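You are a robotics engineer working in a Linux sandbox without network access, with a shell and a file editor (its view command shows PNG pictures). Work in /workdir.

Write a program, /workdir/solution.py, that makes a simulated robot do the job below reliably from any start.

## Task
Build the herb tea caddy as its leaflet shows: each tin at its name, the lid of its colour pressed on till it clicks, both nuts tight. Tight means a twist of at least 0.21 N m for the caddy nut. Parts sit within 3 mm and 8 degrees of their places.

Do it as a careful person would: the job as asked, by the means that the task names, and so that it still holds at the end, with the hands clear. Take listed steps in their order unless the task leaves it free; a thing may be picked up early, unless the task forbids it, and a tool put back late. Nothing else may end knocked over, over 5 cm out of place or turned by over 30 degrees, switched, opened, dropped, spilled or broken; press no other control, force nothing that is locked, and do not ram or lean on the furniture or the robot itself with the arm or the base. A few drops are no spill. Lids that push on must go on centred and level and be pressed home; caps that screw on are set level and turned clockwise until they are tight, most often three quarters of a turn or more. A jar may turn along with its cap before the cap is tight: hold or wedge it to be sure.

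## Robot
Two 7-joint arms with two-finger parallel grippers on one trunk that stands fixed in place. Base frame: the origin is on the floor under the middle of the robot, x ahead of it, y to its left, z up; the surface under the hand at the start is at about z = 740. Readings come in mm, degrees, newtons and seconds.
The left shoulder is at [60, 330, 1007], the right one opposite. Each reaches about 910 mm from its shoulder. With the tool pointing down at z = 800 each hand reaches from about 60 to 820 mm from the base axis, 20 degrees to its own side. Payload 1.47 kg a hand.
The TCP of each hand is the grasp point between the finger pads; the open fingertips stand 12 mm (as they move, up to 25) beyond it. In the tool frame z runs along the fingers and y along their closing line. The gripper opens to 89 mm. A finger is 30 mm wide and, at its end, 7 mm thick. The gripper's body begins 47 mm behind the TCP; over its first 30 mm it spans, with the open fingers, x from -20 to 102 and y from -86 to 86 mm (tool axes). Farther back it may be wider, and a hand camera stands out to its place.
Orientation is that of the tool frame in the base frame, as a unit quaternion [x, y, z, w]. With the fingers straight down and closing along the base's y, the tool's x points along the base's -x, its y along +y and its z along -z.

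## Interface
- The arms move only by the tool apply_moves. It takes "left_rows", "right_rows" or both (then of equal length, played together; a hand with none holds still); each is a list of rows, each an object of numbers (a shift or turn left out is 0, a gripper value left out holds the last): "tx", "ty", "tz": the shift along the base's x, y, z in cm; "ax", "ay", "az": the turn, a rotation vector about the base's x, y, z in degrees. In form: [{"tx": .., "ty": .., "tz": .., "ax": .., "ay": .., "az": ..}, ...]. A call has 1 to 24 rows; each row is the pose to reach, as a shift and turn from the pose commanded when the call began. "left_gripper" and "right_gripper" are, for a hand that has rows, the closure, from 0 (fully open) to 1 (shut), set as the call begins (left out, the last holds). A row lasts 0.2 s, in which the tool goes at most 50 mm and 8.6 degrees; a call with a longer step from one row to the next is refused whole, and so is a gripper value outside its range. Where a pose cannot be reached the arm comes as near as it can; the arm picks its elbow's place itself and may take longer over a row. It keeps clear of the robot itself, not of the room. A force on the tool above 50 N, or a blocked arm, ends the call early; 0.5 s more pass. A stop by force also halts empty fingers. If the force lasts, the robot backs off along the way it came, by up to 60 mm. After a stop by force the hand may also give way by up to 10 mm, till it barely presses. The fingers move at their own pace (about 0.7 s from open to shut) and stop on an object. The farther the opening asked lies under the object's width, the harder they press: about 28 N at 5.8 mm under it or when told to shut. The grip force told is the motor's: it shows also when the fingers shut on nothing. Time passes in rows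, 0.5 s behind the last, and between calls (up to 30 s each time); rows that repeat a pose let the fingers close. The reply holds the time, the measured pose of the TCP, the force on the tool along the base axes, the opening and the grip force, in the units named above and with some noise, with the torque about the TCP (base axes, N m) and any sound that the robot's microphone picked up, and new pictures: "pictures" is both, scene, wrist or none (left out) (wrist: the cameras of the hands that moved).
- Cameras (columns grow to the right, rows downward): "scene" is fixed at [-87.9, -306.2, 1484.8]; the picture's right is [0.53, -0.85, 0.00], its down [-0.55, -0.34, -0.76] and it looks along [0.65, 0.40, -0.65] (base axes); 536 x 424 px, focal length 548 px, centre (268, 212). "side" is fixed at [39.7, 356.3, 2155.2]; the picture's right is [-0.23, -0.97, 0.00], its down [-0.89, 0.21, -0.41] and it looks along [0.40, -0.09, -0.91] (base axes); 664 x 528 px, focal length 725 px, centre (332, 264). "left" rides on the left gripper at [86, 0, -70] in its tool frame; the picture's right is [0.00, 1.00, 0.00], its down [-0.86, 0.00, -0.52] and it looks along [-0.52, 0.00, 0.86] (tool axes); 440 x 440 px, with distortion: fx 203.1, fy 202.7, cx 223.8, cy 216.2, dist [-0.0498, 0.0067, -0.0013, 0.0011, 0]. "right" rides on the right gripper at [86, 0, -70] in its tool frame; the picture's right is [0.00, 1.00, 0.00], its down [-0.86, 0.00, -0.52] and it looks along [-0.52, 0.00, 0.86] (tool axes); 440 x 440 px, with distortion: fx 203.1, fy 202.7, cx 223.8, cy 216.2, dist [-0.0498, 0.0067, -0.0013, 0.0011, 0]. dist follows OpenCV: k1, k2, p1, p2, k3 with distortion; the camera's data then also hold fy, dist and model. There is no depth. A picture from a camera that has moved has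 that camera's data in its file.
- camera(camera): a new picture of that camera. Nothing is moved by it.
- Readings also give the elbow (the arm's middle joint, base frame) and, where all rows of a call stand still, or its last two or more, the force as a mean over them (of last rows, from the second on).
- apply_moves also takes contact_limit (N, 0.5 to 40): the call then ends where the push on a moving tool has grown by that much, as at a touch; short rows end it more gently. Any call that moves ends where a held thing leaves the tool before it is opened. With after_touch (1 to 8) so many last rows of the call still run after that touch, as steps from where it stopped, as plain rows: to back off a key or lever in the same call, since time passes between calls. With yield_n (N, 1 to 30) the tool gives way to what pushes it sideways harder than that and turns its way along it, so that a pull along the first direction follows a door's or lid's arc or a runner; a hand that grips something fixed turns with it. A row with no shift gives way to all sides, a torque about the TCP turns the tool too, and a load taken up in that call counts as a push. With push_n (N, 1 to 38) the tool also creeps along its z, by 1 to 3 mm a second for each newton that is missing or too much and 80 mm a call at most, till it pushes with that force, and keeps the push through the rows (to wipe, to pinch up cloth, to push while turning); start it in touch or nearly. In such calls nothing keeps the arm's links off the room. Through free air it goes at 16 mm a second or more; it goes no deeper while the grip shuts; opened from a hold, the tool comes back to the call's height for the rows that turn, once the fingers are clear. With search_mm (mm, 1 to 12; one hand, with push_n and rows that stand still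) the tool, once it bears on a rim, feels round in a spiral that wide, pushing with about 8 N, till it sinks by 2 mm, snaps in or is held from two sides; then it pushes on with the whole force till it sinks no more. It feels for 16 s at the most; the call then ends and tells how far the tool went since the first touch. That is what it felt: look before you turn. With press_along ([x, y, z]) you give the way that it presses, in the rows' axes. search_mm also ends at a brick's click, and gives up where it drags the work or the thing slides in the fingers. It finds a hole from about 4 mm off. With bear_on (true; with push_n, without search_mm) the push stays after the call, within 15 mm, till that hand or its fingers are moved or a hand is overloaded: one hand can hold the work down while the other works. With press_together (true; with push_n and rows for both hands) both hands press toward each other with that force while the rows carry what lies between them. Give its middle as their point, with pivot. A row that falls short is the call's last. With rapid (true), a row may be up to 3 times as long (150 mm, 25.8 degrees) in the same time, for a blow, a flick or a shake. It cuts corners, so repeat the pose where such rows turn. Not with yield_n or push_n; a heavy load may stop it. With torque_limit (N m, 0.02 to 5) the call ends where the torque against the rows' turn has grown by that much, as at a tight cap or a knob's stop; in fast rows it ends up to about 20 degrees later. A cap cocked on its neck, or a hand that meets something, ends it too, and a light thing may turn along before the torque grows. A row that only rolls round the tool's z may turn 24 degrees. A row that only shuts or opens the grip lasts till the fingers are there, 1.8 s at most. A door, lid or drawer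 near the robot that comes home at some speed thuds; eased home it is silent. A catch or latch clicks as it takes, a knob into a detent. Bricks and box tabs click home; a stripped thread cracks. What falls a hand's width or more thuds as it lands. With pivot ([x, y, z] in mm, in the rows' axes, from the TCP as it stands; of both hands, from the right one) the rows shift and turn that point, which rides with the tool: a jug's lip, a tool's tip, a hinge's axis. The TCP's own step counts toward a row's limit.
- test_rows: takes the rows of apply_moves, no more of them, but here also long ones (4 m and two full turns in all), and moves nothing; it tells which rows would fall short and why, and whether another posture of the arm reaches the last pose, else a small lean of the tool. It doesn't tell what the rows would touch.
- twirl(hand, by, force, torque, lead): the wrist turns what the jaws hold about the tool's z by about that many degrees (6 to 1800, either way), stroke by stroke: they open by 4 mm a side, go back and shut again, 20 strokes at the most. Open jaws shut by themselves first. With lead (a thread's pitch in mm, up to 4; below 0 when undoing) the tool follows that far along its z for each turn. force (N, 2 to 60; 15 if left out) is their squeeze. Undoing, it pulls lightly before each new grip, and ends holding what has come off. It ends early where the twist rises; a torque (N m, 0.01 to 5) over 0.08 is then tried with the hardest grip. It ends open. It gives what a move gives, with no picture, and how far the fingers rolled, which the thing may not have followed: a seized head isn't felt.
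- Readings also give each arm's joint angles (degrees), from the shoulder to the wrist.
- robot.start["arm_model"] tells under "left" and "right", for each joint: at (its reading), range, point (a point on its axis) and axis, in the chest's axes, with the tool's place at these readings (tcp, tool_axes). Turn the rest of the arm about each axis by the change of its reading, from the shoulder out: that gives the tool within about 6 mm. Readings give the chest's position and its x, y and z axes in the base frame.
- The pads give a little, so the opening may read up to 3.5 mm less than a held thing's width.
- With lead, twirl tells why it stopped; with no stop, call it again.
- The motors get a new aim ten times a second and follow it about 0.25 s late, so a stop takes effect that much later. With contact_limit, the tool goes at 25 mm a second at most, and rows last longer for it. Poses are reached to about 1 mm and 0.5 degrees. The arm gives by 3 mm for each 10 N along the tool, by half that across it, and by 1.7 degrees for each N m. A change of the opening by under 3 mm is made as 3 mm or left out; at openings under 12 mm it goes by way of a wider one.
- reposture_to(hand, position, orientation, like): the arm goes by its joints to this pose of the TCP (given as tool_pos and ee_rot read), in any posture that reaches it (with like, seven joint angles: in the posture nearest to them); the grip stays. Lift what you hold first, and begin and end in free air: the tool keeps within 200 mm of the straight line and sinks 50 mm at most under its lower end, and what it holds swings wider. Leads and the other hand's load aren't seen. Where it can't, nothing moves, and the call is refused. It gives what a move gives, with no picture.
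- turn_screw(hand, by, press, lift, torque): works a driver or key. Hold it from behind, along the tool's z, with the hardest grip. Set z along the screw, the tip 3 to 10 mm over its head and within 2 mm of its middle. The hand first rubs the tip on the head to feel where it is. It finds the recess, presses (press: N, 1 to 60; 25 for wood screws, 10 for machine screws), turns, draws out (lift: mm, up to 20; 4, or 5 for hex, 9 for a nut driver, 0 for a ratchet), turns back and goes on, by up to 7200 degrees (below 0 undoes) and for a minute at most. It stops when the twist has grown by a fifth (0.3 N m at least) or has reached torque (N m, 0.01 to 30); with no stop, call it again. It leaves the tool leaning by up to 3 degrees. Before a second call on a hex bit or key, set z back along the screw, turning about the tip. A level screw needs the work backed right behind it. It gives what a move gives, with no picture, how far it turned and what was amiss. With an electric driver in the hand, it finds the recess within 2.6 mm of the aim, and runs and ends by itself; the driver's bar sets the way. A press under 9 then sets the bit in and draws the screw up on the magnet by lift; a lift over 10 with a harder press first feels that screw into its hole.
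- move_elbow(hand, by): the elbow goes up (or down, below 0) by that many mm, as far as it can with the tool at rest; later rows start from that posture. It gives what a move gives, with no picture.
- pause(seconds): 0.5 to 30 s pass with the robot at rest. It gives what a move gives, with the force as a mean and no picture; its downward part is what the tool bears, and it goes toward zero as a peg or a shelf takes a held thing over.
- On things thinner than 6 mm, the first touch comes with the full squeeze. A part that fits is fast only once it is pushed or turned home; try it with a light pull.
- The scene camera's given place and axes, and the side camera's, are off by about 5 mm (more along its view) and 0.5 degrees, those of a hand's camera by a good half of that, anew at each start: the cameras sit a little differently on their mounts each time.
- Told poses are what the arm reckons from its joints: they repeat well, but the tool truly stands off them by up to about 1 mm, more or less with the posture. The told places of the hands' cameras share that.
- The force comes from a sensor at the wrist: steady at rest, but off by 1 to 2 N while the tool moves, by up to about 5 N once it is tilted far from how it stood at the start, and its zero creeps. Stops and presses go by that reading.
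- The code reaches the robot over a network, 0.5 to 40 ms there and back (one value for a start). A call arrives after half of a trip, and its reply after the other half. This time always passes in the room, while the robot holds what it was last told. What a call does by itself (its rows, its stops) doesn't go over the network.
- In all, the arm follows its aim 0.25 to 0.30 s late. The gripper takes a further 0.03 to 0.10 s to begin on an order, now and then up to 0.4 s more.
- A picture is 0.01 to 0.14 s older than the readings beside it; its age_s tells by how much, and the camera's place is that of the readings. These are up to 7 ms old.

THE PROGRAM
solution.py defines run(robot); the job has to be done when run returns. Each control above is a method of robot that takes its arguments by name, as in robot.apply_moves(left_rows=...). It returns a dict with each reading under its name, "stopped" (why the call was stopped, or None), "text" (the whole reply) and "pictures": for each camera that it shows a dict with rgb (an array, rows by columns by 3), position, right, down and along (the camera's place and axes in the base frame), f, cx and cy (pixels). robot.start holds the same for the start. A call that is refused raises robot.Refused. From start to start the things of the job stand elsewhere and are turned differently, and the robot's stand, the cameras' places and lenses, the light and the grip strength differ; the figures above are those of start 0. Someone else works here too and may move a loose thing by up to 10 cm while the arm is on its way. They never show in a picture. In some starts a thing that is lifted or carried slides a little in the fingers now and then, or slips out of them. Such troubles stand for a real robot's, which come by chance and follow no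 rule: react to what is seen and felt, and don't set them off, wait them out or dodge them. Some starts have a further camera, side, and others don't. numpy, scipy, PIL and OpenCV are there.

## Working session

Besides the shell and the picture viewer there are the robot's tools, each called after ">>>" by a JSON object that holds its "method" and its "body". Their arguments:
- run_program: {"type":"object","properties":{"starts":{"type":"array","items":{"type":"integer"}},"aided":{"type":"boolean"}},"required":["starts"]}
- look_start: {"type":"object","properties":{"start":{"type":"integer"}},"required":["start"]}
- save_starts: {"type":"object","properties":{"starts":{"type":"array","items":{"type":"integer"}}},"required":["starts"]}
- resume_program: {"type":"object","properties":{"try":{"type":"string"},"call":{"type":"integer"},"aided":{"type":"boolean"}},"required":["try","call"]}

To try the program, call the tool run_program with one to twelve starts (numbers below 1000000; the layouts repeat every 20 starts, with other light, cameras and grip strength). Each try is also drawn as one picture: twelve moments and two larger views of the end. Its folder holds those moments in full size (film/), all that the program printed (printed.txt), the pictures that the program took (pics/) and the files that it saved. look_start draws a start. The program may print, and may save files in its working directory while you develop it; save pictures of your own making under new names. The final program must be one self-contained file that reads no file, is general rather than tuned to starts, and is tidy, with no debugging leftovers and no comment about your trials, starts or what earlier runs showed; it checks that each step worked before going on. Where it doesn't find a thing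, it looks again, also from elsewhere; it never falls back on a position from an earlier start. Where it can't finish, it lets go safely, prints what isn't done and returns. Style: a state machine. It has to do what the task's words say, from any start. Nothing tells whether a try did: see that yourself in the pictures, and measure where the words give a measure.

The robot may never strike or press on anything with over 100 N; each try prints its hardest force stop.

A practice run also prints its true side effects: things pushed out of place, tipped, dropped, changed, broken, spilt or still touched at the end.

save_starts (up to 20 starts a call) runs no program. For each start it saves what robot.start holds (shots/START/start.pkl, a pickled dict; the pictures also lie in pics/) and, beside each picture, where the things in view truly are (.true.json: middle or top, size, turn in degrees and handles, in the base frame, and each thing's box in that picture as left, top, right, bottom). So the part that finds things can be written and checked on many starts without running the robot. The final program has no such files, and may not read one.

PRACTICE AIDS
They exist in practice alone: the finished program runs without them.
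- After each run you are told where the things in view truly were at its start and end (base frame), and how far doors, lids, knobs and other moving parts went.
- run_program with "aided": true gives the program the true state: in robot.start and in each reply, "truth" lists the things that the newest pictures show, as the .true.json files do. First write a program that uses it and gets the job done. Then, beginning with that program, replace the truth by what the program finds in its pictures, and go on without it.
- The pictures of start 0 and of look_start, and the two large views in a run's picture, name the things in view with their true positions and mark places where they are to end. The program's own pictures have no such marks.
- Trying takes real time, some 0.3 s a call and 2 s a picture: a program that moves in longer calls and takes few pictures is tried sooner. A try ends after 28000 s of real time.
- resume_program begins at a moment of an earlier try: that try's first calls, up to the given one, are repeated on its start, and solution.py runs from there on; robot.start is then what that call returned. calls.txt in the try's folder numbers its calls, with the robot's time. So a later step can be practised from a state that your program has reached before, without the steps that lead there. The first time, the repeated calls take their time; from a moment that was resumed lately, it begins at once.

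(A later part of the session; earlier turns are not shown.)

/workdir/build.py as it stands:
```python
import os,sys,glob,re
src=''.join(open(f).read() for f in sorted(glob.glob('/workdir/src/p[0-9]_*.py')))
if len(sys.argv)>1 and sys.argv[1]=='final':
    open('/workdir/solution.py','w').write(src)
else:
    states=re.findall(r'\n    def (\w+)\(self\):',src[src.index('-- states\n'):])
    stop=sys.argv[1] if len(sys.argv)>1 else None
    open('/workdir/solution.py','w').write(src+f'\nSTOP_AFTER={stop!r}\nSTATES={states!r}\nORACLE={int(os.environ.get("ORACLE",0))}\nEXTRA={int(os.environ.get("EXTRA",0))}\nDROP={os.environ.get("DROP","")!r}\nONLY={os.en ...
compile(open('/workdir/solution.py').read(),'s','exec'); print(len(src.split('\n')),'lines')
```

```bash
cd /workdir && cat src/p5_plan.py
```

```text
# ---------------------------------------------------------------- the parts and the scene

AREA = ((330, -560), (1000, 860))
BACK_AREA = ((680, -330), (1100, 680))
MARGIN = 15.0
APPROACH = 70.0
STROKE = 27.0
MEETING = np.array([560.0, 0.0, 880.0])


@dataclass(frozen=True)
class Handling:
    """How a kind of part is taken and put in. Lengths are in mm, angles in degrees, forces in N."""

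    depth: float                    # of the fingertips below its top
    release: float                  # the opening beyond its width when it is let go
    hover: float                    # above its place, for the last look
    touch: float                    # the push that counts as a touch
    wiggle: tuple                   # shift, turn and push with which it feels its way in
    held: tuple = HELD_FAST         # how far its pose in the fingers may be off
    short: float = 2.8              # how far above its place the hand may stop
    sink: float = 0                 # how far it still has to go down once it has been put in
    spins: tuple = (0, 180)         # the turns in which it fits its place
    leans: tuple = (0, -8, 8)       # of the fingers about their closing line
    rolls: tuple = (0,)             # of the fingers about its length
    offsets: tuple = (0,)           # of the fingers along its length


ANY_SPIN = tuple(range(0, 360, 15))
LONG_DIVIDER = Handling(18, 12, 60, 3, (2.2, 0.6, 2), short=16, rolls=(0, -5, 5), offsets=(0, -57, 57))
CROSS_DIVIDER = Handling(12, 12, 48, 3, (2.2, 0.8, 2), sink=12.5, rolls=(0, -5, 5))
TIN = Handling(19, 5.5, 70, 3, (4.0, 0, 2), HELD_LOOSELY, short=10, spins=ANY_SPIN)
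LID = Handling(11, 5, 34, 2.5, (2.5, 0, 1.5), HELD_LOOSELY, spins=ANY_SPIN)
HANDLE = Handling(18, 16, 44, 3, (2.2, 0.5, 2), short=10, rolls=(0, -7, 7, -14, 14, -21, 21), offsets=(0, -15, 15))
NUT = Handling(10.4, 7, 26, 2.5, (3.0, 0, 6), HELD_LEVEL, short=3.5, sink=6, leans=(0,))
LID_SET, LID_HOME = 7.3, 6.2


class Part(Thing):
    """place is where it belongs and seat where it has been put, both in the box's frame.

    shunned has the poses at which taking it or setting it down has failed. A part that had to be
    searched for after a trouble is disturbed: it may have fallen over.
    """

    def __init__(self, name, shape, handling, place, tin=None):
        super().__init__(name, shape)
        self.handling, self.place, self.tin = handling, place, tin
        self.seat = None
        self.done = self.disturbed = False
        self.troubles = 0
        self.shunned = []


def leaflet_parts():
    """The parts in the order of the leaflet."""
    parts = [Part("long divider", divider_shape(89.5, (-30, 30)), LONG_DIVIDER, Pose((0, 0, -0.5)))]
    parts += [Part(f"{which} cross divider", divider_shape(59.5, ()), CROSS_DIVIDER, Pose((x, 0, -0.5), spin(90)))
              for which, x in (("first", 30), ("second", -30))]
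    tins = {colour: Part(f"{colour} tin", tin_shape(colour), TIN, Pose((*cell, 60 - BOX_DEPTH)))
            for colour, cell in CELLS.items()}
    parts += tins.values()
    parts += [Part(f"{colour} lid", lid_shape(colour), LID, tin.place.shifted(UP * LID_SET), tin)
              for colour, tin in tins.items()]
    parts.append(Part("handle", handle_shape(), HANDLE, Pose((0, 0, FOOT_TOP + 76))))
    parts += [Part(f"{which} nut", nut_shape(), NUT, Pose((x, 0, FOOT_TOP + 14)))
              for which, x in (("first", STUD_X), ("second", -STUD_X))]
    return parts


def around(point, reach):
    """The piece of the table's area round the point."""
    centre = np.clip(point[:2], *AREA)
    return np.clip([centre - reach, centre + reach], *AREA)


class Scene:
    """What is known of the things on the table. hands has the other hand while a part is handed over."""

    def __init__(self):
        self.box = Thing("box", box_shape())
        self.leaflet = Thing("leaflet", leaflet_shape())
        self.mats = [Thing("mat", mat_shape(160, 139)), Thing("mat", mat_shape(158, 128))]
        self.table = Thing("table", Shape([block(2000, 2000, (-400, 0))]), Pose(UP * TABLE))
        self.stands, self.hands = [], []
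        self.parts = leaflet_parts()

    @property
    def next_part(self):
        return next((part for part in self.parts if not part.done), None)

    def of_kind(self, *kinds):
        return [part for part in self.parts if any(part.handling is kind for kind in kinds)]

    def others(self, thing=None):
        """The things that may hide this one."""
        return [t for t in (self.box, self.leaflet, *self.parts, *self.hands) if t.pose and t is not thing]

    def loose(self, part):
        """The other parts that stand about."""
        return [other for other in self.parts if other.pose and not other.seat and other is not part]

    def obstacles(self, thing=None):
        return self.others(thing) + [t for t in (self.table, *self.mats, *self.stands) if t.pose]

    def floor(self, points):
        """The height of the table or mat under each point, and how far off the next mat's edge is."""
        heights, margins = np.full(points.shape[:-1], TABLE), np.full(points.shape[:-1], math.inf)
        for mat in (mat for mat in self.mats if mat.pose):
            outside = (np.abs(mat.pose.into(points)[..., :2]) - mat.shape.solids[0].half[:2]).max(-1)
            heights[outside < -3] += mat.shape.height
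            margins = np.minimum(margins, np.abs(outside))
        return heights, margins

    def settle(self, part):
        """A part that is seen about on the table or a mat rests on it."""
        skin = part.surface()[0]
        above = (skin[:, 2] - self.floor(skin)[0]).min()
        if -12 < above < 5:
            part.pose = part.pose.shifted(-UP * above)

    def find(self, thing, views, area=AREA, fallen=False, least=FOUND):
        """Search the views for the thing; for a fallen one also on other things. Tells whether it is there."""
        others = self.others(thing) + [mat for mat in self.mats if thing in self.mats and mat.pose]
        search, best = Search(thing, views, others, *area, fallen), (0.0, None)
        for height in (6, 23, 50, 72) if fallen else (6 if thing.shape.width else 0,):
            if best[0] < search.enough:
                best = max(best, search.best(TABLE + height), key=first_item)
        if best[0] > least:
            thing.pose, thing.views = best[1], list(views)
        return best[0] > least

    def find_near(self, part, views, centre):
        """Search for the part round the centre, and then for those that it may have knocked out of place."""
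        area = around(centre, 230)
        moved = {other: other.pose for other in self.loose(part)
                 if norm((other.middle - centre) * LEVEL) < 130 and merit(other, views, self.others(other)) < LIKELY}
        for other in moved:
            other.pose = None
        found = self.find(part, views, area, part.disturbed, LIKELY)
        for other, pose in moved.items():
            other.disturbed |= self.find(other, views, around(pose.p, 120), True, SURE)
            other.pose = other.pose or pose
        return found

    def try_flipped(self, part, views):
        """Take the part as lying the other way round if that fits the views clearly better."""
        trial, others = part.at(part.flipped), self.others(part)
        if part.handling in (LID, NUT) and abs(part.tilt - 90) > 45:
            better = shows_underside(part, views[-1], others) != (part.tilt > 90)
        elif part.shape.slots:
            better = slots_filled(trial, views) < slots_filled(part, views) - 0.1
        else:
            fit([trial], views, others, RESTING, COARSE)
            better = merit(trial, views, others) > 1.15 * merit(part, views, others)
        if better:
            part.pose = trial.pose

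    def refit(self, thing, views, slack, starts=(), axes=np.eye(3), enough=SURE, least=FOUND):
        """Fit the thing anew, from other starts too till the merit is enough. Tells whether the last view shows it.

        A fit that strays far counts only if it is clearly better than the pose that was known.
        """
        others, best = self.others(thing), (0.0, thing.pose)

        def rated(pose):
            edges, colours = evidence(thing.at(pose), views[-1:], others)
            return edges * (0.45 + 0.55 * colours), pose

        for start in (thing.pose, *starts):
            trial = thing.at(start)
            fit([trial], views, others, slack, COARSE, axes)
            best = max(best, rated(trial.pose), key=first_item)
            if best[0] > enough:
                break
        if norm(best[1].p - thing.pose.p) > 3 and rated(thing.pose)[0] > 0.9 * best[0]:
            best = rated(thing.pose)
        if best[0] > least:
            thing.pose = best[1]
        return best[0] > least

    def stand_box(self):
        """The box stands level on the table."""
        self.box.pose = Pose(self.box.pose.p, spin(heading(self.box.pose.x))).at_height(TABLE + BOX_HEIGHT)
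        return self.box.pose

    def track_box(self, views):
        """Follow the box, with all that sits in it. Tells whether it is about where it was."""
        pose = self.stand_box()
        starts = [pose.shifted(spin(a)[:, 0] * 6) for a in range(0, 360, 90)]
        starts += [pose.turned(spin(3 * s)) for s in SIGNS]
        seen = self.refit(self.box, views, SLIDING, starts)
        self.carry_along()
        return seen

    def carry_along(self):
        for part in self.parts:
            if part.seat:
                part.pose = self.box.pose @ part.seat

    def target(self, part):
        """Where the hand has to put the part. A lid goes onto its tin as that stands."""
        if part.tin:
            return self.box.pose @ Pose(part.tin.seat.p).at_height(part.place.p[2])
        return self.box.pose @ part.place.shifted(UP * part.handling.sink)

    def placing(self, part, hold, target):
        """The tool's pose with the part on the target, or a little over it if the fingertips come down first."""
        tool = target @ hold.inverse()
        short = self.floor(target.p[None])[0][0] + 1 - hand(tool, part.shape.width).bottom
        return tool.shifted(UP * np.clip(short, 0, 7))

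    def rooms(self, movers, obstacles, most):
        return np.array([min(mover.clearance(thing, most) for mover in movers) for thing in obstacles])

    def crowding(self, movers, part):
        """A cost that grows as the movers come near things other than the part."""
        rooms = self.rooms(movers, self.obstacles(part), 8.0)
        if rooms.min() < -1:
            return math.inf
        return float(((8 - rooms) ** 2).sum() / 4 + 40 * np.maximum(0, 1.5 - rooms).sum())

    def route(self, arm, goal, gap):
        """The poses of the lowest way to the goal that keeps the hand and its load clear."""
        start, obstacles = arm.aim, self.obstacles(arm.held)

        def movers(tool):
            return [hand(tool, gap)] + ([arm.held.at(tool @ arm.hold)] if arm.held else [])

        def room(tool):
            return self.rooms(movers(tool), obstacles, MARGIN).min()

        def raised(tool, level):
            return arm.drawn_in(tool.shifted(UP * max(0, level - min(m.bottom for m in movers(tool)))))

        ends = [(tool, room(tool)) for tool in (start, goal)]
        for height in (105, 150, 210, 290):
            stops = [start, raised(start, TABLE + height), raised(goal, TABLE + height), goal]
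            poses = [pose for a, b in itertools.pairwise(stops) if a.apart(b) > 1 for pose in arm.path(a, b) + [b]]
            halves = [Pose((a.p + b.p) / 2, b.R) for a, b in itertools.pairwise(poses) if norm(a.p - b.p) > 20]
            if all(room(tool) > min(MARGIN, *(at + 0.15 * tool.apart(end) for end, at in ends)) - 1.5
                   for tool in poses + halves):
                return poses
        raise Trouble("there is no clear way")


# ---------------------------------------------------------------- planning grips and moves

class Grip(Pose):
    """The tool's pose in a part's frame, and the width that the fingers find there."""

    def __init__(self, pose, width):
        super().__init__(pose.p, pose.R)
        self.width = width


@dataclass
class Plan:
    """How to move a part. With a spot it is only brought there, to be taken anew."""

    arm: Arm
    grip: Grip
    gap: float      # the opening on the way to the part
    cost: float
    spot: Pose = None


def centred(part, hold, square=True):
    """The part's pose in the tool's frame once the fingers have shut on it, square or corner to corner."""
    if square and abs(hold.z[1]) < 0.6:
        z = unit(hold.z * [1, 0, 1])
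        y = np.array([0, 1 if part.shape.round or hold.y[1] > 0 else -1, 0])
        hold = Pose(hold.p, np.array([cross(y, z), y, z]).T)
    return hold.shifted(-hold.out(part.shape.solids[0].pose.p) * [0, 1, 0])


def grip_at(width, depth, beyond, lean, offset=0.0, roll=0.0):
    """The grip with the fingertips so far beyond a point at that depth."""
    axes = rot((roll, 0, 0)) @ rot((0, lean, 0)) @ downward(0)
    return Grip(Pose(np.array([offset, 0, -depth]) + axes[:, 2] * (beyond - tip_length(width)), axes), width)


def top_grip(part, lean, offset=0.0, roll=0.0):
    beyond = 6 - 15 * abs(math.tan(math.radians(lean)))
    return grip_at(part.shape.width, part.handling.depth - 6, beyond, lean, offset, roll)


def standing_grips(part):
    """Grips with which the part can be stood on the table, with their costs."""
    width = part.shape.width
    if part.handling is TIN:
        return [(lean ** 2 / 100 + extra, grip_at(width, depth, 8, lean))
                for lean in range(-56, 57, 8) for depth, extra in ((28, 0), (15, 8))]
    grips = [(lean ** 2 / 30, top_grip(part, lean)) for lean in range(-16, 17, 8)]
    return grips + [(20, grip_at(width, 2, 1.2, s * 45)) for s in SIGNS if part.shape.round and part.tilt > 30]


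def end_grips(part):
    """Grips by the two ends of a lying tin, with their costs."""
    length = part.shape.height
    return [(0, grip_at(length, length / 2, 8, 0, roll=s * 90)) for s in SIGNS if part.handling is TIN]


def by_ends(part, hold):
    return part.handling is TIN and abs(hold.z[1]) > 0.6


def low_grips(part):
    """Grips that leave the part's top free for the other hand, with their costs."""
    shape, leans = part.shape, (0, -8, 8)
    if not shape.round:
        length, thickness, depth = shape.solids[0].half
        slope = math.radians(part.tilt - 90)
        beyond = thickness * math.cos(slope) + depth * abs(math.sin(slope)) - 1.5
        return [(3 * abs(lean) + abs(abs(offset) - 50) / 3,
                 grip_at(2 * depth, depth, beyond - abs(lean) / 4, lean, offset, s * part.tilt))
                for lean in leans for s in SIGNS for offset in np.linspace(12 - length, length - 12, 15)]
    width, beyond = (16, 4) if part.handling is NUT else (shape.width, part.handling.depth)
    grips = [(abs(lean), grip_at(width, shape.height, beyond - abs(lean) / 4, 180 + lean)) for lean in leans]
    if part.handling is TIN:
        grips += [(abs(lean), grip_at(width, 46, 10 - max(0, lean - 8) / 8, s * (90 + lean)))
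                  for s in SIGNS for lean in range(-8, 49, 8)]
    return grips


def all_round(part, grip):
    return [Grip(Pose(R=spin(yaw)) @ grip, grip.width) for yaw in (ANY_SPIN if part.shape.round else (0, 180))]


def strain(arm, tool):
    """A cost that grows toward the ends of the arm's reach and of the wrist's twist."""
    if not all(arm.reaches(tool.shifted(way * APPROACH)) for way in (0, UP, -tool.z)):
        return math.inf
    return (abs(arm.twist(tool) - 180) / 75) ** 3 + max(0, 12 - arm.slack(tool)) / 2


class Planner:
    def __init__(self, scene, worker, helper):
        self.scene, self.worker, self.helper = scene, worker, helper

    def plan(self, part):
        """Put the part in directly, stand it elsewhere first, hand it to the other arm or lay it down nearer."""
        if self.worker.held or self.helper.held:
            taker = self.helper if self.worker.held else self.worker
            return self.best_grip(part, [(cost, taker, grip) for cost, grip in self.taking_grips(part)])
        return (self.direct(part) or self.relay(part, standing_grips(part)) or self.hand_over(part)
                or self.relay(part, end_grips(part)))

    def blocker(self, part, plan):
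        """A loose part that can be taken, and that leaves the fingers too little room at the next part."""
        if part is not self.scene.next_part or self.worker.held or self.helper.held:
            return None
        needs, least = (hand(part.pose @ plan.grip, plan.gap), 2.5) if plan else (part, 30.0)
        loose = self.scene.loose(part)
        rooms = self.scene.rooms([needs], loose, least)
        return next((loose[k] for k in np.argsort(rooms) if rooms[k] < least and self.plan(loose[k])), None)

    @staticmethod
    def slant(part, grip):
        """A cost that grows as the fingers point away from straight down."""
        return angle(part.pose.R @ grip.z, -UP) ** 2 / 100

    @staticmethod
    def taking_grips(part):
        return [(abs(offset), grip) for offset in ((0,) if part.shape.round else range(-48, 49, 12))
                for grip in all_round(part, top_grip(part, 0, offset))]

    def best_grip(self, part, choices):
        """The cheapest of these (cost, arm, grip) that finds room at the part."""
        rated = []
        for cost, arm, grip in choices:
            tool = part.pose @ grip
            cost += strain(arm, tool) + 25 * sum(tool.apart(tried) < 25 for tried in part.shunned)
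            rated += [(cost + extra, arm, grip, grip.width + more) for more, extra in ((20, 0), (12, 6), (7, 16))]
        best, least = None, math.inf
        for cost, arm, grip, gap in sorted(rated, key=first_item):
            if cost >= least:
                break
            tool = part.pose @ grip
            hands = [hand(tool, grip.width)] + [hand(tool.shifted(-tool.z * back), gap) for back in (0, 30)]
            cost += self.scene.crowding(hands, part)
            if cost < least:
                best, least = Plan(arm, grip, gap, cost), cost
        return best

    def meeting(self, giver, part):
        """The pose in which the giver's hand best holds out the part for the other to take it by its top."""
        taker, own = self.helper if giver is self.worker else self.worker, giver.hold.inverse()
        rated = []
        for cost, grip in self.taking_grips(part):
            room = hand(grip, grip.width + 12).clearance(hand(own, giver.width), 8.0)
            facing = swing(own.z - grip.z, [0, -giver.side, 0])
            for turn, rise in itertools.product(range(0, 360, 15), (0, 40, 80, 120)) if room > -1 else ():
                pose = Pose(MEETING + UP * rise, rot((0, turn, 0)) @ facing)
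                giving, taking = pose @ own, pose @ grip
                upward = (giving.z + taking.z) @ [-0.5, 0, 1] - (giving.x + taking.x)[2] / 4
                effort = strain(giver, giving) + strain(taker, taking) + 10 * upward + rise / 10
                rated.append((cost - room + effort, pose, grip))
        for cost, pose, grip in sorted(rated, key=first_item):
            movers = [part.at(pose), hand(pose @ own, FULL_GAP), hand(pose @ grip, FULL_GAP)]
            if cost < math.inf and self.scene.rooms(movers, self.scene.obstacles(part), 40.0).min() > 30:
                return pose @ own
        raise Trouble("it cannot be handed over")

    def setting(self, arm, part, hold, target):
        """The cheapest way to set the held part on the target: its cost and the turn of the part."""
        upright, best = self.scene.placing(part, hold, target), (math.inf, None)
        drop = (upright @ hold).p[2] - target.p[2]
        gap = FULL_GAP if by_ends(part, hold) else part.shape.width + part.handling.release
        for turn in part.handling.spins:
            tool = upright.turned(spin(turn), part.at(target).middle)
            swings = [tool.turned(spin(s * STROKE)) for s in SIGNS] if part.handling is NUT else []
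            cost = 20 * drop + max(strain(arm, pose) for pose in [tool, *swings])
            cost += norm(tool.z * LEVEL) * angle(tool.z * LEVEL, arm.radial(tool.p)) / 10
            if cost < best[0]:
                cost += self.scene.crowding([hand(tool, gap)], part)
                best = min(best, (cost, turn), key=first_item)
        return best

    def direct(self, part):
        """A grip with which the working arm can put the part into the box."""
        way, choices = part.handling, []
        if part.tilt > 30 or part is not self.scene.next_part:
            return None
        for lean, offset in itertools.product(way.leans, way.offsets):
            hold = top_grip(part, lean, offset).inverse()
            cost = self.setting(self.worker, part, hold, self.scene.target(part))[0]
            cost += abs(lean) + abs(offset)
            choices += [(cost + 1.5 * abs(roll), self.worker, grip) for roll in way.rolls
                        for grip in all_round(part, top_grip(part, lean, offset, roll))]
        return self.best_grip(part, choices)

    def hand_over(self, part):
        """A grip with which an arm can hold the part out to the other one."""
        return self.best_grip(part, [
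            (cost + extra + self.slant(part, turned), arm, turned) for cost, grip in low_grips(part)
            for turned in all_round(part, grip) for arm, extra in ((self.helper, 0), (self.worker, 40))
            if self.slant(part, turned) < 25])

    def relay(self, part, grips):
        """One of the grips, and a spot where either arm sets the part down for the working arm to take it."""
        plans = [self.best_grip(part, [(cost + self.slant(part, turned), arm, turned)
                                       for turned in all_round(part, grip) if self.slant(part, turned) < 40])
                 for cost, grip in grips for arm in (self.worker, self.helper)]
        best, least = None, math.inf
        for plan in sorted(filter(None, plans), key=lambda plan: plan.cost)[:10]:
            if plan.cost + 5 < least:
                cost, plan.spot = self.spot(plan.arm, part, centred(part, plan.grip.inverse()))
                if plan.cost + cost < least:
                    best, least = plan, plan.cost + cost
        return best

    def free_ground(self, part):
        """Places and turns between the mats' outer edges, and the room round the part if it stands level there."""
        scene, cell = self.scene, 10
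        length, radius = part.shape.skin.max(0)[:2]
        bounds = np.vstack([t.surface()[1] for t in (scene.box, *scene.mats) if t.pose])
        low, high = bounds.min(0)[:2] + radius, bounds.max(0)[:2] - radius
        places = np.stack(np.meshgrid(*map(np.arange, low, high, (cell, cell)), [0.0]), -1)[:, :, 0]
        places[..., 2], margins = scene.floor(places)
        rooms = [t.distance(places + UP * z) for t in scene.others(part) + scene.stands for z in (8, 40)]
        rooms = (np.min(rooms, axis=0) - radius) * (margins > radius + 10)
        found, reach = [], round((length - radius) / cell)
        for yaw in range(0, 180, 30) if reach else (0,):
            spine, end = np.zeros([2 * reach + 1] * 2, np.uint8), np.round(spin(yaw)[:2, 0] * reach).astype(int)
            cv2.line(spine, (reach - end).tolist(), (reach + end).tolist(), 1)
            along = cv2.erode(rooms, spine, borderValue=0)
            found.append(np.dstack([places, np.full(rooms.shape, yaw), along]).reshape(-1, 5))
        found = np.vstack(found)
        return found[:, :3], found[:, 3], found[:, 4]

    def spot(self, arm, part, hold):
        """The cost and the pose of the best spot for this arm to set the part on."""
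        lie, axes = Pose(UP * part.shape.height), downward(0) @ hold.R
        if by_ends(part, hold):
            lie = Pose((UP * part.shape.width + axes[:, 2] * part.shape.height) / 2, axes)
        places, yaws, rooms = self.free_ground(part)
        far, near = (np.linalg.norm((places - a.shoulder) * LEVEL, axis=1) for a in (self.worker, arm))
        costs = np.maximum(0, far - 650) + np.maximum(0, near - 650) / 4 + 1.5 * np.maximum(0, 45 - rooms)
        costs += np.maximum(0, places[:, 0].min() + 80 - places[:, 0]) / 4
        costs += sum(50 * (np.linalg.norm((places - tried.p) * LEVEL, axis=1) < 60) for tried in part.shunned)
        costs[(rooms < 8) | (far > 700)] = math.inf
        best = (math.inf, None)
        for _ in range(12):
            k = np.argmin(costs + 0.02 * np.linalg.norm(places - part.pose.p, axis=1))
            if costs[k] + 3 >= best[0]:
                break
            pose = Pose(places[k], spin(yaws[k])) @ lie
            cost, turn = self.setting(arm, part, hold, pose)
            if costs[k] + cost < best[0]:
                best = (costs[k] + cost, pose.turned(spin(turn), part.at(pose).middle))
            costs[np.linalg.norm(places - places[k], axis=1) < 30] = math.inf
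        return best

    def box_in_reach(self, box):
        points = box.out([(s * STUD_X, 0, 45) for s in SIGNS] + [(*cell, 45) for cell in CELLS.values()])
        return all(self.worker.slack(Pose(p + UP * APPROACH, downward(0))) > 3 for p in points)

    def box_shift(self):
        """The least move of the box that brings all its places within the working arm's reach."""
        scene = self.scene
        box, inward = scene.box.pose, -self.worker.radial(scene.box.pose.p)
        loose = [t for t in scene.obstacles(scene.box) if t is not scene.table and not getattr(t, "seat", None)]
        least = min(4.0, scene.rooms([scene.box], loose, 4.0).min()) - 0.5
        moves = itertools.product(range(10, 150, 5), range(-60, 61, 20), (0, -8, 8, -16, 16))
        for far, side, turn in sorted(moves, key=lambda m: m[0] + abs(m[1]) / 20 + abs(m[2])):
            shift = spin(side) @ inward
            way = [box.turned(spin(turn * s)).shifted(shift * far * s) for s in (0.25, 0.5, 0.75, 1)]
            if (self.box_in_reach(way[-1].shifted(-inward * 5))
                    and scene.rooms([scene.box.at(pose) for pose in way], loose, 4.0).min() > least):
                return way[-1]
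        raise Trouble("the box is out of reach and has no room to be moved")
```

```bash
cd /workdir && sed -n 1,330p src/p6_job.py
```

```text
# ---------------------------------------------------------------- the job

# Where the cameras stand for a look over the table, as the left arm takes them; mirrored for the right.
LOOKOUTS = {"left": ((500, 570, 1080), (660, 580, 1110), (540, 420, 1100), (640, 280, 1130),
                     (480, 230, 1080), (560, 80, 1110)),
            "right": ((470, -10, 1080), (660, -30, 1130), (560, -140, 1080), (680, -230, 1110),
                      (470, -280, 1080))}
MOST_TROUBLES = 8
HARDEST_PRESS = 45.0
TIGHT = 0.3
MOST_STROKES = 60


def axis_offset(yielded, middle):
    """Where a nut's axis lies from the tool's middle pose, given how the hand has yielded after a stroke."""
    before, after = (middle.turned(spin(s * STROKE)).x[:2] for s in (1, -1))
    offset = np.linalg.solve(np.eye(2) - np.outer(after, before), yielded[:2])
    return np.append(offset, 0) / max(1.0, norm(offset) / 2)


class Job:
    """The state machine. Each state does one step, checks it and returns the next state."""

    def __init__(self, robot):
        self.link = Link(robot)
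        self.left, self.right = Arm(self.link, "left"), Arm(self.link, "right")
        self.scene = Scene()
        self.planner = Planner(self.scene, self.left, self.right)
        self.arm, self.part, self.plan = self.left, self.scene.parts[0], None
        self.turn, self.middle = 0, None
        self.surveyed = self.inspected = self.lost = False
        self.last_seen = None
        self.visits = collections.Counter()

    def run(self, state):
        while state:
            self.visits[self.part, state.__name__] += 1
            try:
                if state == self.pick and self.visits[self.part, "pick"] > MOST_TROUBLES + 3:
                    raise Trouble("it has been taken up too often")
                state = state()
            except Trouble as trouble:
                print(f"{self.part.name}: {trouble}")
                self.part.troubles += 1
                self.lost = isinstance(trouble, Lost)
                if self.part.troubles > MOST_TROUBLES + 2:
                    break
                state = self.recover if self.part.troubles <= MOST_TROUBLES else self.give_up
        missing = [part.name for part in self.scene.parts if not part.done]
        print("Not done: " + ", ".join(missing) if missing else "The caddy is built.")

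    # ------------------------------------------------------------ moves and looks that states share

    @property
    def other(self):
        return self.right if self.arm is self.left else self.left

    def go(self, goal, gap=None):
        """Go to the goal by a clear way."""
        arm = self.arm
        arm.play(self.scene.route(arm, goal, max(arm.gap, gap or 0)), gap, free=True)
        if arm.pose.apart(goal) > 3:
            arm.move(goal)

    def park(self):
        self.go(self.arm.posed(np.array([300.0, 520.0 * self.arm.side, 1060.0]), -UP, 180))

    def travel(self, goal, gap=None):
        """Go to the goal in a posture that is fit for work there."""
        if self.arm.cramped:
            self.park()
            self.arm.unfold()
        self.go(goal, gap)

    def use(self, arm):
        """Go on with this arm. The other one is parked, unless it holds out a part."""
        if arm is not self.arm:
            other = self.arm
            if not other.held:
                self.scene.hands = [hand(arm.pose, arm.gap)] if arm.held else []
                self.park()
            self.scene.hands = [hand(other.pose, other.gap)] if other.held else []
            self.arm = arm

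    def look_at(self, point, height, twist, back=0):
        """A view from about that height, with the tool pointing at the point or standing so far back from it."""
        arm = self.arm
        for lean in range(0, 41, 8):
            way = arm.leaning(point, lean)
            tool = arm.posed(point - way * height, way, twist) @ Pose((back, 0, 0))
            if arm.slack(tool) > 0:
                break
        self.travel(arm.drawn_in(tool), None if arm.held else FULL_GAP)
        return arm.look()

    def look_over_table(self, shift=(0, 0, 0)):
        views = {}
        for arm in (self.right, self.left):
            self.use(arm)
            self.park()
            for lens in np.add(LOOKOUTS[arm.name], shift):
                tool = arm.posed(lens, arm.leaning(lens, 31), 180)
                self.go(arm.drawn_in(tool.shifted(-tool.R @ arm.camera.mount.p)), FULL_GAP)
                views.setdefault(arm, []).append(arm.look())
            if not self.surveyed:
                arm.camera.take_balance([view.rgb for view in views[arm]])
        return views[self.right] + views[self.left]

    def follow_box(self, view):
        """Keep track of the box. Tells whether it was still about where it had been."""
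        scene = self.scene
        if scene.track_box([view]):
            return True
        print("The box is not where it was.")
        centre = scene.box.pose.p
        seats = [part for part in scene.parts if part.seat]
        for height in (230, 300):
            views = [self.look_at(centre, height, twist) for twist in (80, 180, 280)]
            for part in seats:
                part.pose = None
            found = scene.find(scene.box, views, around(centre, 300))
            scene.carry_along()
            if found and scene.track_box(views):
                return False
        raise Trouble("the box is not to be seen")

    def off_centre(self, part):
        """Whether it is worth while to slide this tin or lid toward the middle of its cell."""
        return norm((part.seat.p - part.place.p) * LEVEL) > 1.7 and self.visits[part, "centre"] < 3

    def goal(self):
        """The tool's pose with the held part in its place."""
        target = self.plan.spot or self.scene.target(self.part).turned(spin(self.turn))
        return self.scene.placing(self.part, self.arm.hold, target)

    def sight(self, view):
        """Correct the loose part's pose by a new view. Tells whether it shows there."""
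        part, scene = self.part, self.scene
        if self.other.held:
            return scene.refit(part, [view], HELD_OUT)
        if len(part.views) > 2:
            may_lean = part.disturbed or part.handling in (TIN, LID) and part.tilt < 45
            scene.refit(part, part.views + [view], LOOSE if may_lean else RESTING)
        scene.settle(part)
        before = part.pose
        starts = [before.shifted(spin(a)[:, 0] * 7) for a in range(0, 360, 60)]
        if not scene.refit(part, [view], SLIDING, starts, least=FOUND if part.shape.round else LIKELY):
            return False
        part.views = part.views + [view] if part.views and norm(part.pose.p - before.p) < 3 else []
        return True

    def let_go(self, gap, back):
        arm = self.arm
        arm.held = None
        arm.grip(gap)
        arm.withdraw(-arm.pose.z, back)

    def back_off(self):
        """Open the fingers if they press, and draw the hand up clear of all things."""
        arm = self.arm
        if arm.reading("finger_force") > 12:
            arm.grip(min(FULL_GAP, arm.gap + 8))
        back = APPROACH if self.scene.hands else max(0, TABLE + 120 - hand(arm.pose, arm.gap).bottom)
        arm.move(arm.drawn_in(arm.aim.shifted(-arm.pose.z * back)))

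    def take_seat(self):
        part = self.part
        seat = self.scene.box.pose.inverse() @ part.pose
        part.seat = Pose(seat.p, spin(heading(seat.x))).at_height(part.place.p[2])
        self.scene.carry_along()

    def fingertips_over(self, top):
        """Bring the shut fingers over this point. Gives the tool's pose with their tips on it."""
        arm = self.arm
        tool = Pose(top + UP * tip_length(0), downward(heading(-arm.pose.x)))
        arm.move(tool.shifted(UP * 25), 0)
        arm.grip(0)
        return tool

    def straddle(self):
        """Bring the open fingers round a round part that sits in the box. Gives the tool's pose."""
        arm, part = self.arm, self.part
        grip = top_grip(part, 0)
        turn = self.planner.setting(arm, part, grip.inverse(), part.pose)[1]
        if turn is None:
            raise Trouble("there is no room for the fingers")
        self.travel((part.pose.turned(spin(turn)) @ grip).shifted(UP * 40), part.shape.width + part.handling.release)
        if not self.follow_box(arm.look()):
            raise Trouble("the box has been moved")
        tool = part.pose.turned(spin(turn)) @ grip
        arm.move(tool.shifted(UP * 30))
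        if arm.feel(tool, 4, 4):
            raise Trouble("the fingers met something on the way down")
        return tool

    def feel_round(self, goal):
        """Bear down on the edge that has caught the part, and go round in a spiral. Tells whether it sank."""
        arm, (reach, turn, push) = self.arm, self.part.handling.wiggle
        sunk = arm.pose.p[2] - 2.5
        arm.bear_down([goal] * 2, push)
        if self.part.handling is NUT:
            if arm.pose.p[2] > sunk:
                arm.bear_down([arm.aim] * 2, 8, search_mm=reach)
            return arm.pose.p[2] < sunk
        for steps in np.arange(1, 43).reshape(-1, 7):
            if arm.pose.p[2] > sunk:
                arm.bear_down([goal.turned(spin(turn * (k / 42) ** 0.5 * math.sin(0.6 * k)))
                               .shifted(spin(52 * k)[:, 0] * reach * (k / 42) ** 0.7) for k in steps], push)
        return arm.pose.p[2] < sunk

    # ------------------------------------------------------------ states

    def survey(self):
        """Find all things, and find out how the cameras sit on the hands."""
        scene = self.scene
        views = self.look_over_table((0, 15 * self.part.troubles, 10 * self.part.troubles))
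        if not scene.find(scene.box, views):
            raise Trouble("the box is not to be seen")
        scene.find(scene.leaflet, views, BACK_AREA)
        close = [self.look_at(scene.box.pose.p, 125, twist) for twist in (180, 290, 60)]
        own = [view for view in views if view.camera is self.left.camera] + close
        scene.stand_box()
        calibrate(self.left.camera, [scene.box], own, SLIDING)
        lids = [lid for lid in scene.of_kind(LID) if scene.find(lid, views)]
        calibrate(self.right.camera, [scene.box] + lids, views + close, LOOSE)
        scene.track_box(own)
        scene.find(scene.leaflet, views, BACK_AREA)
        for lid in lids:
            lid.pose = None
        for thing in scene.of_kind(LID) + scene.of_kind(TIN, HANDLE, LONG_DIVIDER, CROSS_DIVIDER, NUT) + scene.mats:
            scene.find(thing, views + close)
        scene.stands = [Thing("stands", stands_shape(part.shape.solids[0].half[0]), part.pose)
                        for part in scene.of_kind(LONG_DIVIDER, CROSS_DIVIDER) if part.pose]
        self.surveyed = True
        return self.choose

    def choose(self):
        """Take up the leaflet's next part."""
        if not self.scene.next_part:
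            return self.finish
        self.part = self.scene.next_part
        if not self.planner.box_in_reach(self.scene.box.pose):
            return self.fetch_box
        if self.part.handling is HANDLE and not self.inspected:
            return self.inspect
        if self.part.handling is NUT and self.part.seat:
            return self.regain
        return self.locate if self.part.pose else self.search

    def fetch_box(self):
        """Slide the box within reach by its nearer lug."""
        self.use(self.left)
        scene, arm = self.scene, self.arm
        grips = [Pose((s * 121, 0, tip_length(35) - 12), downward(yaw)) for s in SIGNS for yaw in (0, 180)]
        goal = self.planner.box_shift()
        grip = min(grips, key=lambda g: strain(arm, scene.box.pose @ g) + strain(arm, goal @ g))
        self.travel((scene.box.pose @ grip).shifted(UP * APPROACH), 60)
        if self.follow_box(arm.look()):
            tool = scene.box.pose @ grip
            if arm.feel(tool, 4, 4):
                raise Trouble("the fingers met something at the box")
            arm.grip(0)
            if abs(arm.gap - 35) > 5:
                raise Trouble("the fingers missed the box")
            arm.feel(goal @ grip, 25, 4)
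            scene.box.pose = scene.box.pose.turned(spin(heading(arm.pose.x) - heading(tool.x)), tool.p)
            scene.box.pose = scene.box.pose.shifted((arm.pose.p - tool.p) * LEVEL)
            scene.carry_along()
            arm.grip(60)
            arm.withdraw(UP, APPROACH)
            self.follow_box(self.look_at(scene.box.pose.p, 125, arm.twist(arm.pose)))
        if not self.planner.box_in_reach(scene.box.pose):
            raise Trouble("the box is still out of reach")
        return self.choose

    def search(self):
        """Look for the part round where it last was, then all over the table."""
        scene, part = self.scene, self.part
        if part.pose:
            self.last_seen = part.middle
        part.pose, part.seat, part.disturbed, views = None, None, part.troubles > 0, []
        if self.last_seen is not None:
            centre = self.last_seen * LEVEL + UP * (TABLE + 20)
            self.use(min((self.left, self.right), key=lambda arm: norm(centre - arm.shoulder)))
            views = [self.look_at(centre, 200, twist, 50) for twist in (70, 180, 290)]
            scene.track_box(views)
            if scene.find_near(part, views, centre):
                return self.locate
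        self.last_seen = None
        views += self.look_over_table((0, -20 * part.troubles, 10 * part.troubles))
        if scene.find(part, views, AREA, part.disturbed):
            return self.locate
        raise Trouble("it is not to be seen")

    def locate(self):
        """Look at the part from close by and settle how to take it."""
        part = self.part
        for _ in range(3):
            plan = self.plan = self.planner.plan(part)
            if self.visits[part, "make_room"] < 5 and self.planner.blocker(part, plan):
                return self.make_room
            if not plan:
                raise Lost("there is no way to take it")
            self.use(plan.arm)
            before, doubtful = part.pose, part.disturbed or part.tilt > 45
            tool = before @ plan.grip
            if part.tilt > 4 and len(part.views) > 2:
                twist = 180 + wrap(self.arm.twist(tool) - 90, 200)
                part.views = part.views + [self.look_at(part.middle, 120, twist)]
            self.travel(tool.shifted(-tool.z * APPROACH), plan.gap)
            view = self.arm.look()
            if not self.sight(view):
                raise Lost("it is not where it was")
            if doubtful and not self.other.held and (part.shape.round or part.tilt > 45):
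                self.scene.try_flipped(part, part.views[-2:] or [view])
            if part.pose.apart(before) < 5 and self.arm.reaches(part.pose @ plan.grip):
                return self.pick
        raise Lost("it does not show clearly")

    def make_room(self):
        """Turn to the loose part that stands in the way of the fingers, to set it aside."""
        self.part = self.planner.blocker(self.part, self.plan)
        return self.locate

    def pick(self):
        """Go down round the part, look once more, shut the fingers and lift."""
        arm, part, plan = self.arm, self.part, self.plan
        tool = part.pose @ plan.grip
```

```bash
cd /workdir && sed -n 331,640p src/p6_job.py
```

```text
        way = [tool.shifted(-tool.z * back) for back in (APPROACH, 55, 40, 40)]
        arm.play(arm.path(arm.aim, way[0]) + way[1:], free=True)
        if arm.feel(tool, 4, 4) and arm.feel(tool, 4) and norm(arm.pose.p - tool.p) > 2:
            part.shunned.append(tool)
            raise Trouble("the fingers met something on the way down")
        if not self.sight(arm.look()):
            raise Lost("it is not between the fingers")
        tool = part.pose @ plan.grip
        if norm(tool.p - arm.pose.p) > 1.5:
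            arm.feel(Pose(tool.p, arm.aim.R), 4)
        hold = arm.pose.inverse() @ part.pose
        askew = min(0.4, abs(hold.z[1]), norm(hold.z[::2]))
        arm.grip(0)
        if not -3 < arm.gap - plan.grip.width < 3 + askew * part.handling.depth:
            part.shunned.append(tool)
            raise Lost(f"the fingers shut to {arm.gap:.0f} mm")
        arm.held, arm.width = part, plan.grip.width
        arm.hold = centred(part, hold, arm.square)
        part.seat, part.views = None, []
        return self.take_over if self.other.held else self.lift

    def lift(self):
        """Raise the part a little, and go on only if nothing comes up with it."""
        arm, part, start = self.arm, self.part, self.arm.aim
        arm.play([start.shifted(UP * 5)] * 2)
        if arm.load[2] < -5:
            arm.play([start] * 2)
            self.let_go(self.plan.gap, APPROACH)
            part.shunned.append(start)
            raise Trouble("it does not come free")
        arm.withdraw(UP, APPROACH - 5)
        return self.carry

    def carry(self):
        """Settle where the held part goes next."""
        arm, lying = self.arm, by_ends(self.part, self.arm.hold)
        if arm.hold.z[2] > -0.5 and not lying:
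            return self.hold_out
        due = arm is self.left and self.part is self.scene.next_part and not lying
        return self.aim if self.plan.spot or due else self.set_aside

    def hold_out(self):
        """Measure how the part sits in the fingers, and hold its top toward the other hand."""
        arm, part = self.arm, self.part
        view = arm.look()
        askew = [part.pose.turned(rot(view.tool.x * s * 12), part.middle) for s in SIGNS if not part.shape.round]
        self.scene.refit(part, [view], HELD_ASKEW if askew else part.handling.held, askew, view.tool.R, enough=1.0)
        arm.hold = view.tool.inverse() @ part.pose
        self.travel(self.planner.meeting(arm, part))
        return self.locate

    def take_over(self):
        """Both hands hold the part. The one that brought it lets go."""
        taker, self.arm = self.arm, self.other
        self.let_go(self.arm.gap + 16, APPROACH)
        self.use(taker)
        return self.carry

    def aim(self):
        """Hold the part over its place and measure how it sits in the fingers."""
        arm, part, scene = self.arm, self.part, self.scene
        hover = UP * (APPROACH if self.plan.spot else part.handling.hover)
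        for _ in range(4):
            if not part.shape.round:
                arm.hold = centred(part, arm.hold, arm.square)
            if not self.plan.spot:
                self.turn = self.planner.setting(arm, part, arm.hold, scene.target(part))[1]
                if self.turn is None:
                    return self.set_aside
            goal = self.goal()
            self.travel(goal.shifted(hover))
            view = arm.look()
            slid = [part.pose.shifted(-UP * d) for d in (3, 6, 9) if part.shape.round]
            scene.refit(part, [view], part.handling.held if arm.square else HELD_ASKEW, slid, view.tool.R, enough=1.0)
            arm.hold = view.tool.inverse() @ part.pose
            if not self.plan.spot:
                if not self.follow_box(view):
                    continue
                if part.tin and scene.refit(part.tin, [view], SLIDING):
                    part.tin.seat = scene.box.pose.inverse() @ part.tin.pose
            if self.goal().apart(goal) < 5:
                return self.set_down if self.plan.spot else self.insert
        raise Trouble("it does not come to rest over its place")

    def set_aside(self):
        """Choose a spot for a part that cannot be put in as it is held."""
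        self.plan.spot = self.planner.spot(self.arm, self.part, self.arm.hold)[1]
        if not self.plan.spot:
            raise Trouble("there is no room to set it down")
        return self.aim

    def set_down(self):
        """Set the part on its spot and let go."""
        arm, part, goal = self.arm, self.part, self.goal()
        arm.move(goal.shifted(UP * 25))
        for _ in range(3):
            if not arm.feel(goal.shifted(-UP * 12), 3) or arm.pose.p[2] < goal.p[2] + 8:
                break
        else:
            part.shunned.append(self.plan.spot)
            raise Trouble("something is in the way on the spot")
        self.let_go(self.plan.gap, APPROACH)
        part.pose = self.plan.spot
        if not self.sight(arm.look()):
            raise Lost("it does not stand where it was set down")
        return self.choose

    def insert(self):
        """Lower the part into its place, feeling round where it bears on an edge."""
        arm, way, goal = self.arm, self.part.handling, self.goal()
        arm.play([goal.shifted(UP * (way.hover - down)) for down in (0, 6, 12, 12)], free=True)
        for _ in range(5):
            arm.feel(goal.shifted(-UP * 4), way.touch, 2.0)
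            if arm.pose.p[2] < goal.p[2] + way.short:
                return self.start_nut if way is NUT else self.release
            if not self.feel_round(goal):
                break
            goal = arm.pose.at_height(goal.p[2])
        raise Trouble("it does not go in")

    def release(self):
        """Let go of the part in its place."""
        part = self.part
        self.take_seat()
        divider = part.handling in (LONG_DIVIDER, CROSS_DIVIDER)
        self.let_go(part.shape.width + part.handling.release, 35 if divider else APPROACH)
        return self.tamp if divider else self.verify

    def tamp(self):
        """Push the divider down till it is flush with the rim."""
        arm, part = self.arm, self.part
        tool = self.fingertips_over(part.pose.p)
        for limit in (4, 8, 15):
            arm.feel(tool.shifted(-UP * 8), limit)
            proud = arm.pose.p[2] - tool.p[2]
            if proud < 2:
                arm.withdraw(UP, APPROACH - 10)
                return self.verify
        part.pose = part.pose.shifted(UP * proud)
        raise Trouble("it does not go down")

    def verify(self):
        """See that the part sits in its place."""
        scene, part = self.scene, self.part
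        self.arm.grip(FULL_GAP)
        views, least = [self.arm.look()], FOUND if part.handling is TIN else LIKELY
        if not (self.follow_box(views[0]) and scene.refit(part, views, SEATED, least=least)):
            views = [self.look_at(part.pose.p, 100, twist) for twist in (100, 260)]
            if not (self.follow_box(views[-1]) and scene.refit(part, views, SEATED, least=least)):
                raise Trouble("it does not show in its place")
        part.seat, part.views = scene.box.pose.inverse() @ part.pose, []
        if norm((part.seat.p - part.place.p) * LEVEL) > (5.5 if part.handling in (TIN, LID) else 2.5):
            raise Trouble("it sits off its place")
        if part.tin:
            part.tin.seat = part.seat.at_height(part.tin.seat.p[2])
            return self.press
        if part.handling is TIN and self.off_centre(part):
            return self.centre
        part.done = True
        return self.choose

    def centre(self):
        """Take a tin that stands off the middle of its cell by its top or its lid, and slide it there."""
        arm, part = self.arm, self.part
        tool = self.straddle()
        arm.grip(0)
        arm.feel(tool.shifted((self.scene.box.pose.out(part.place.p) - part.pose.p) * LEVEL), 3, 1.0)
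        for moved in filter(None, (part, part.tin)):
            moved.seat = moved.place.at_height(moved.seat.p[2])
        self.scene.carry_along()
        self.let_go(part.shape.width + part.handling.release, APPROACH)
        return self.inspect if part.tin else self.verify

    def press(self):
        """Press the lid home with the shut fingertips."""
        arm, lid = self.arm, self.part
        tool = self.fingertips_over(self.scene.target(lid).p)
        arm.feel(tool.shifted(-UP * 6), 4)
        if abs(arm.pose.p[2] - tool.p[2]) > 3:
            raise Trouble("it does not lie level on its tin")
        snapped = False
        while not snapped and arm.load[2] < HARDEST_PRESS - 2 and arm.pose.p[2] > tool.p[2] - 5:
            arm.play([arm.aim.shifted(-UP * min(2.5, (HARDEST_PRESS - arm.load[2]) / 4))] * 2)
            snapped = "snap" in self.link.reply["text"]
        arm.move(tool.shifted(UP * 40))
        if not snapped:
            raise Trouble("it does not click")
        lid.seat = lid.seat.at_height(lid.place.p[2] + LID_HOME - LID_SET)
        lid.done = True
        return self.choose

    def inspect(self):
        """Before the handle covers them, see that all tins stand in the middle of their cells."""
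        self.use(self.left)
        scene = self.scene
        views = [self.look_at(scene.box.pose.p, 150, twist) for twist in (100, 260)]
        if not self.follow_box(views[-1]):
            return self.choose
        scene.track_box(views)
        for lid in scene.of_kind(LID):
            if scene.refit(lid, views, SEATED):
                lid.seat = scene.box.pose.inverse() @ lid.pose
        for self.part in filter(self.off_centre, scene.of_kind(LID)):
            return self.centre
        self.inspected = True
        return self.choose

    def start_nut(self):
        """Catch the thread by a first turn under a light push."""
        arm, nut = self.arm, self.part
        start = arm.aim
        tool = Pose(nut.pose.p, downward(heading(-start.x)))
        self.take_seat()
        arm.held = None
        arm.bear_down([start.turned(spin(a), tool.p) for a in np.linspace(0, -STROKE, 7)], 4)
        self.middle = tool.at_height((nut.pose @ top_grip(nut, 0)).p[2])
        return self.tighten

    def regain(self):
        """Go back to a nut that already sits on its stud."""
        self.use(self.left)
        self.middle = self.straddle()
        return self.tighten

    def tighten(self):
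        """Screw the nut down in short strokes that keep the fingers clear of the handle.

        It is tight when it withstands the wrist, or has halted the hand several times early in a stroke.
        """
        arm, nut, halts = self.arm, self.part, 0

        def sweep(last, dip, gap, **options):
            first = wrap(heading(arm.aim.x) - heading(self.middle.x))
            turns = np.linspace(first, last, 1 + math.ceil(abs(last - first) / 19 + 0.01))
            poses = [self.middle.turned(spin(a)).shifted(-UP * dip) for a in turns]
            return arm.play([arm.aim] + poses, gap, **options)

        for _ in range(MOST_STROKES):
            sweep(STROKE, 0, nut.shape.width + nut.handling.release, free=True)
            unloaded = arm.reading("wrist_torque")[2]
            stopped = sweep(-STROKE, 1.0, 0, torque_limit=TIGHT)
            if arm.gap < nut.shape.width - 3:
                nut.seat = None
                raise Trouble("it is not on its stud")
            if arm.gap > nut.shape.width + 3:
                raise Trouble("the fingers meet the handle")
            if stopped or arm.reading("wrist_torque")[2] - unloaded > 0.15:
                halts += wrap(heading(arm.pose.x) - heading(self.middle.x)) > 0
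                sweep(STROKE / 2, 0, nut.shape.width + nut.handling.release, free=True)
                if halts > 2 or arm.wrench(TIGHT):
                    return self.release
            else:
                self.middle = self.middle.shifted(0.4 * axis_offset(arm.pose.p - arm.aim.p, self.middle))
        raise Trouble("it does not get tight")

    def recover(self):
        """Get the hands clear after a trouble and go back to a state that looks afresh."""
        part = self.part
        if not self.surveyed:
            return self.survey
        for arm in (self.left, self.right):
            if arm.held and abs(arm.gap - arm.width) > 4:
                arm.held, self.lost = None, True
        if not self.arm.held:
            self.back_off()
            if self.scene.hands or self.other.held:
                self.use(self.other)
        arm = self.arm
        if arm.held:
            arm.move(arm.drawn_in(arm.aim.shifted(UP * max(0, TABLE + 90 - part.bottom))))
            self.plan.spot = None
            return self.carry if part.troubles % 2 or arm.hold.z[2] > -0.5 else self.set_aside
        if not (part.done or part.handling is NUT):
            part.seat = None
        return self.search if self.lost or not part.pose else self.choose

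    def give_up(self):
        """Put down what a hand holds and leave."""
        if self.other.held:
            self.back_off()
            self.use(self.other)
        arm = self.arm
        if arm.held:
            places, yaws, rooms = self.planner.free_ground(arm.held)
            near = np.linalg.norm((places - arm.shoulder) * LEVEL, axis=1) < 660
            best = np.argmax(rooms - 1000 * ~near)
            tool = arm.posed(arm.pose.p, -UP, 180)
            part = arm.held.at(tool @ arm.hold)
            tool = tool.shifted(places[best] - part.middle * LEVEL - UP * part.bottom)
            self.travel(tool.shifted(UP * APPROACH))
            arm.feel(tool.shifted(-UP * 15), 4)
        self.let_go(min(FULL_GAP, arm.gap + 12), APPROACH)
        return self.finish

    def finish(self):
        self.park()


def run(robot):
    job = Job(robot)
    job.run(job.survey)
```

```bash
cd /workdir && python build.py
```

```text
2183 lines
```

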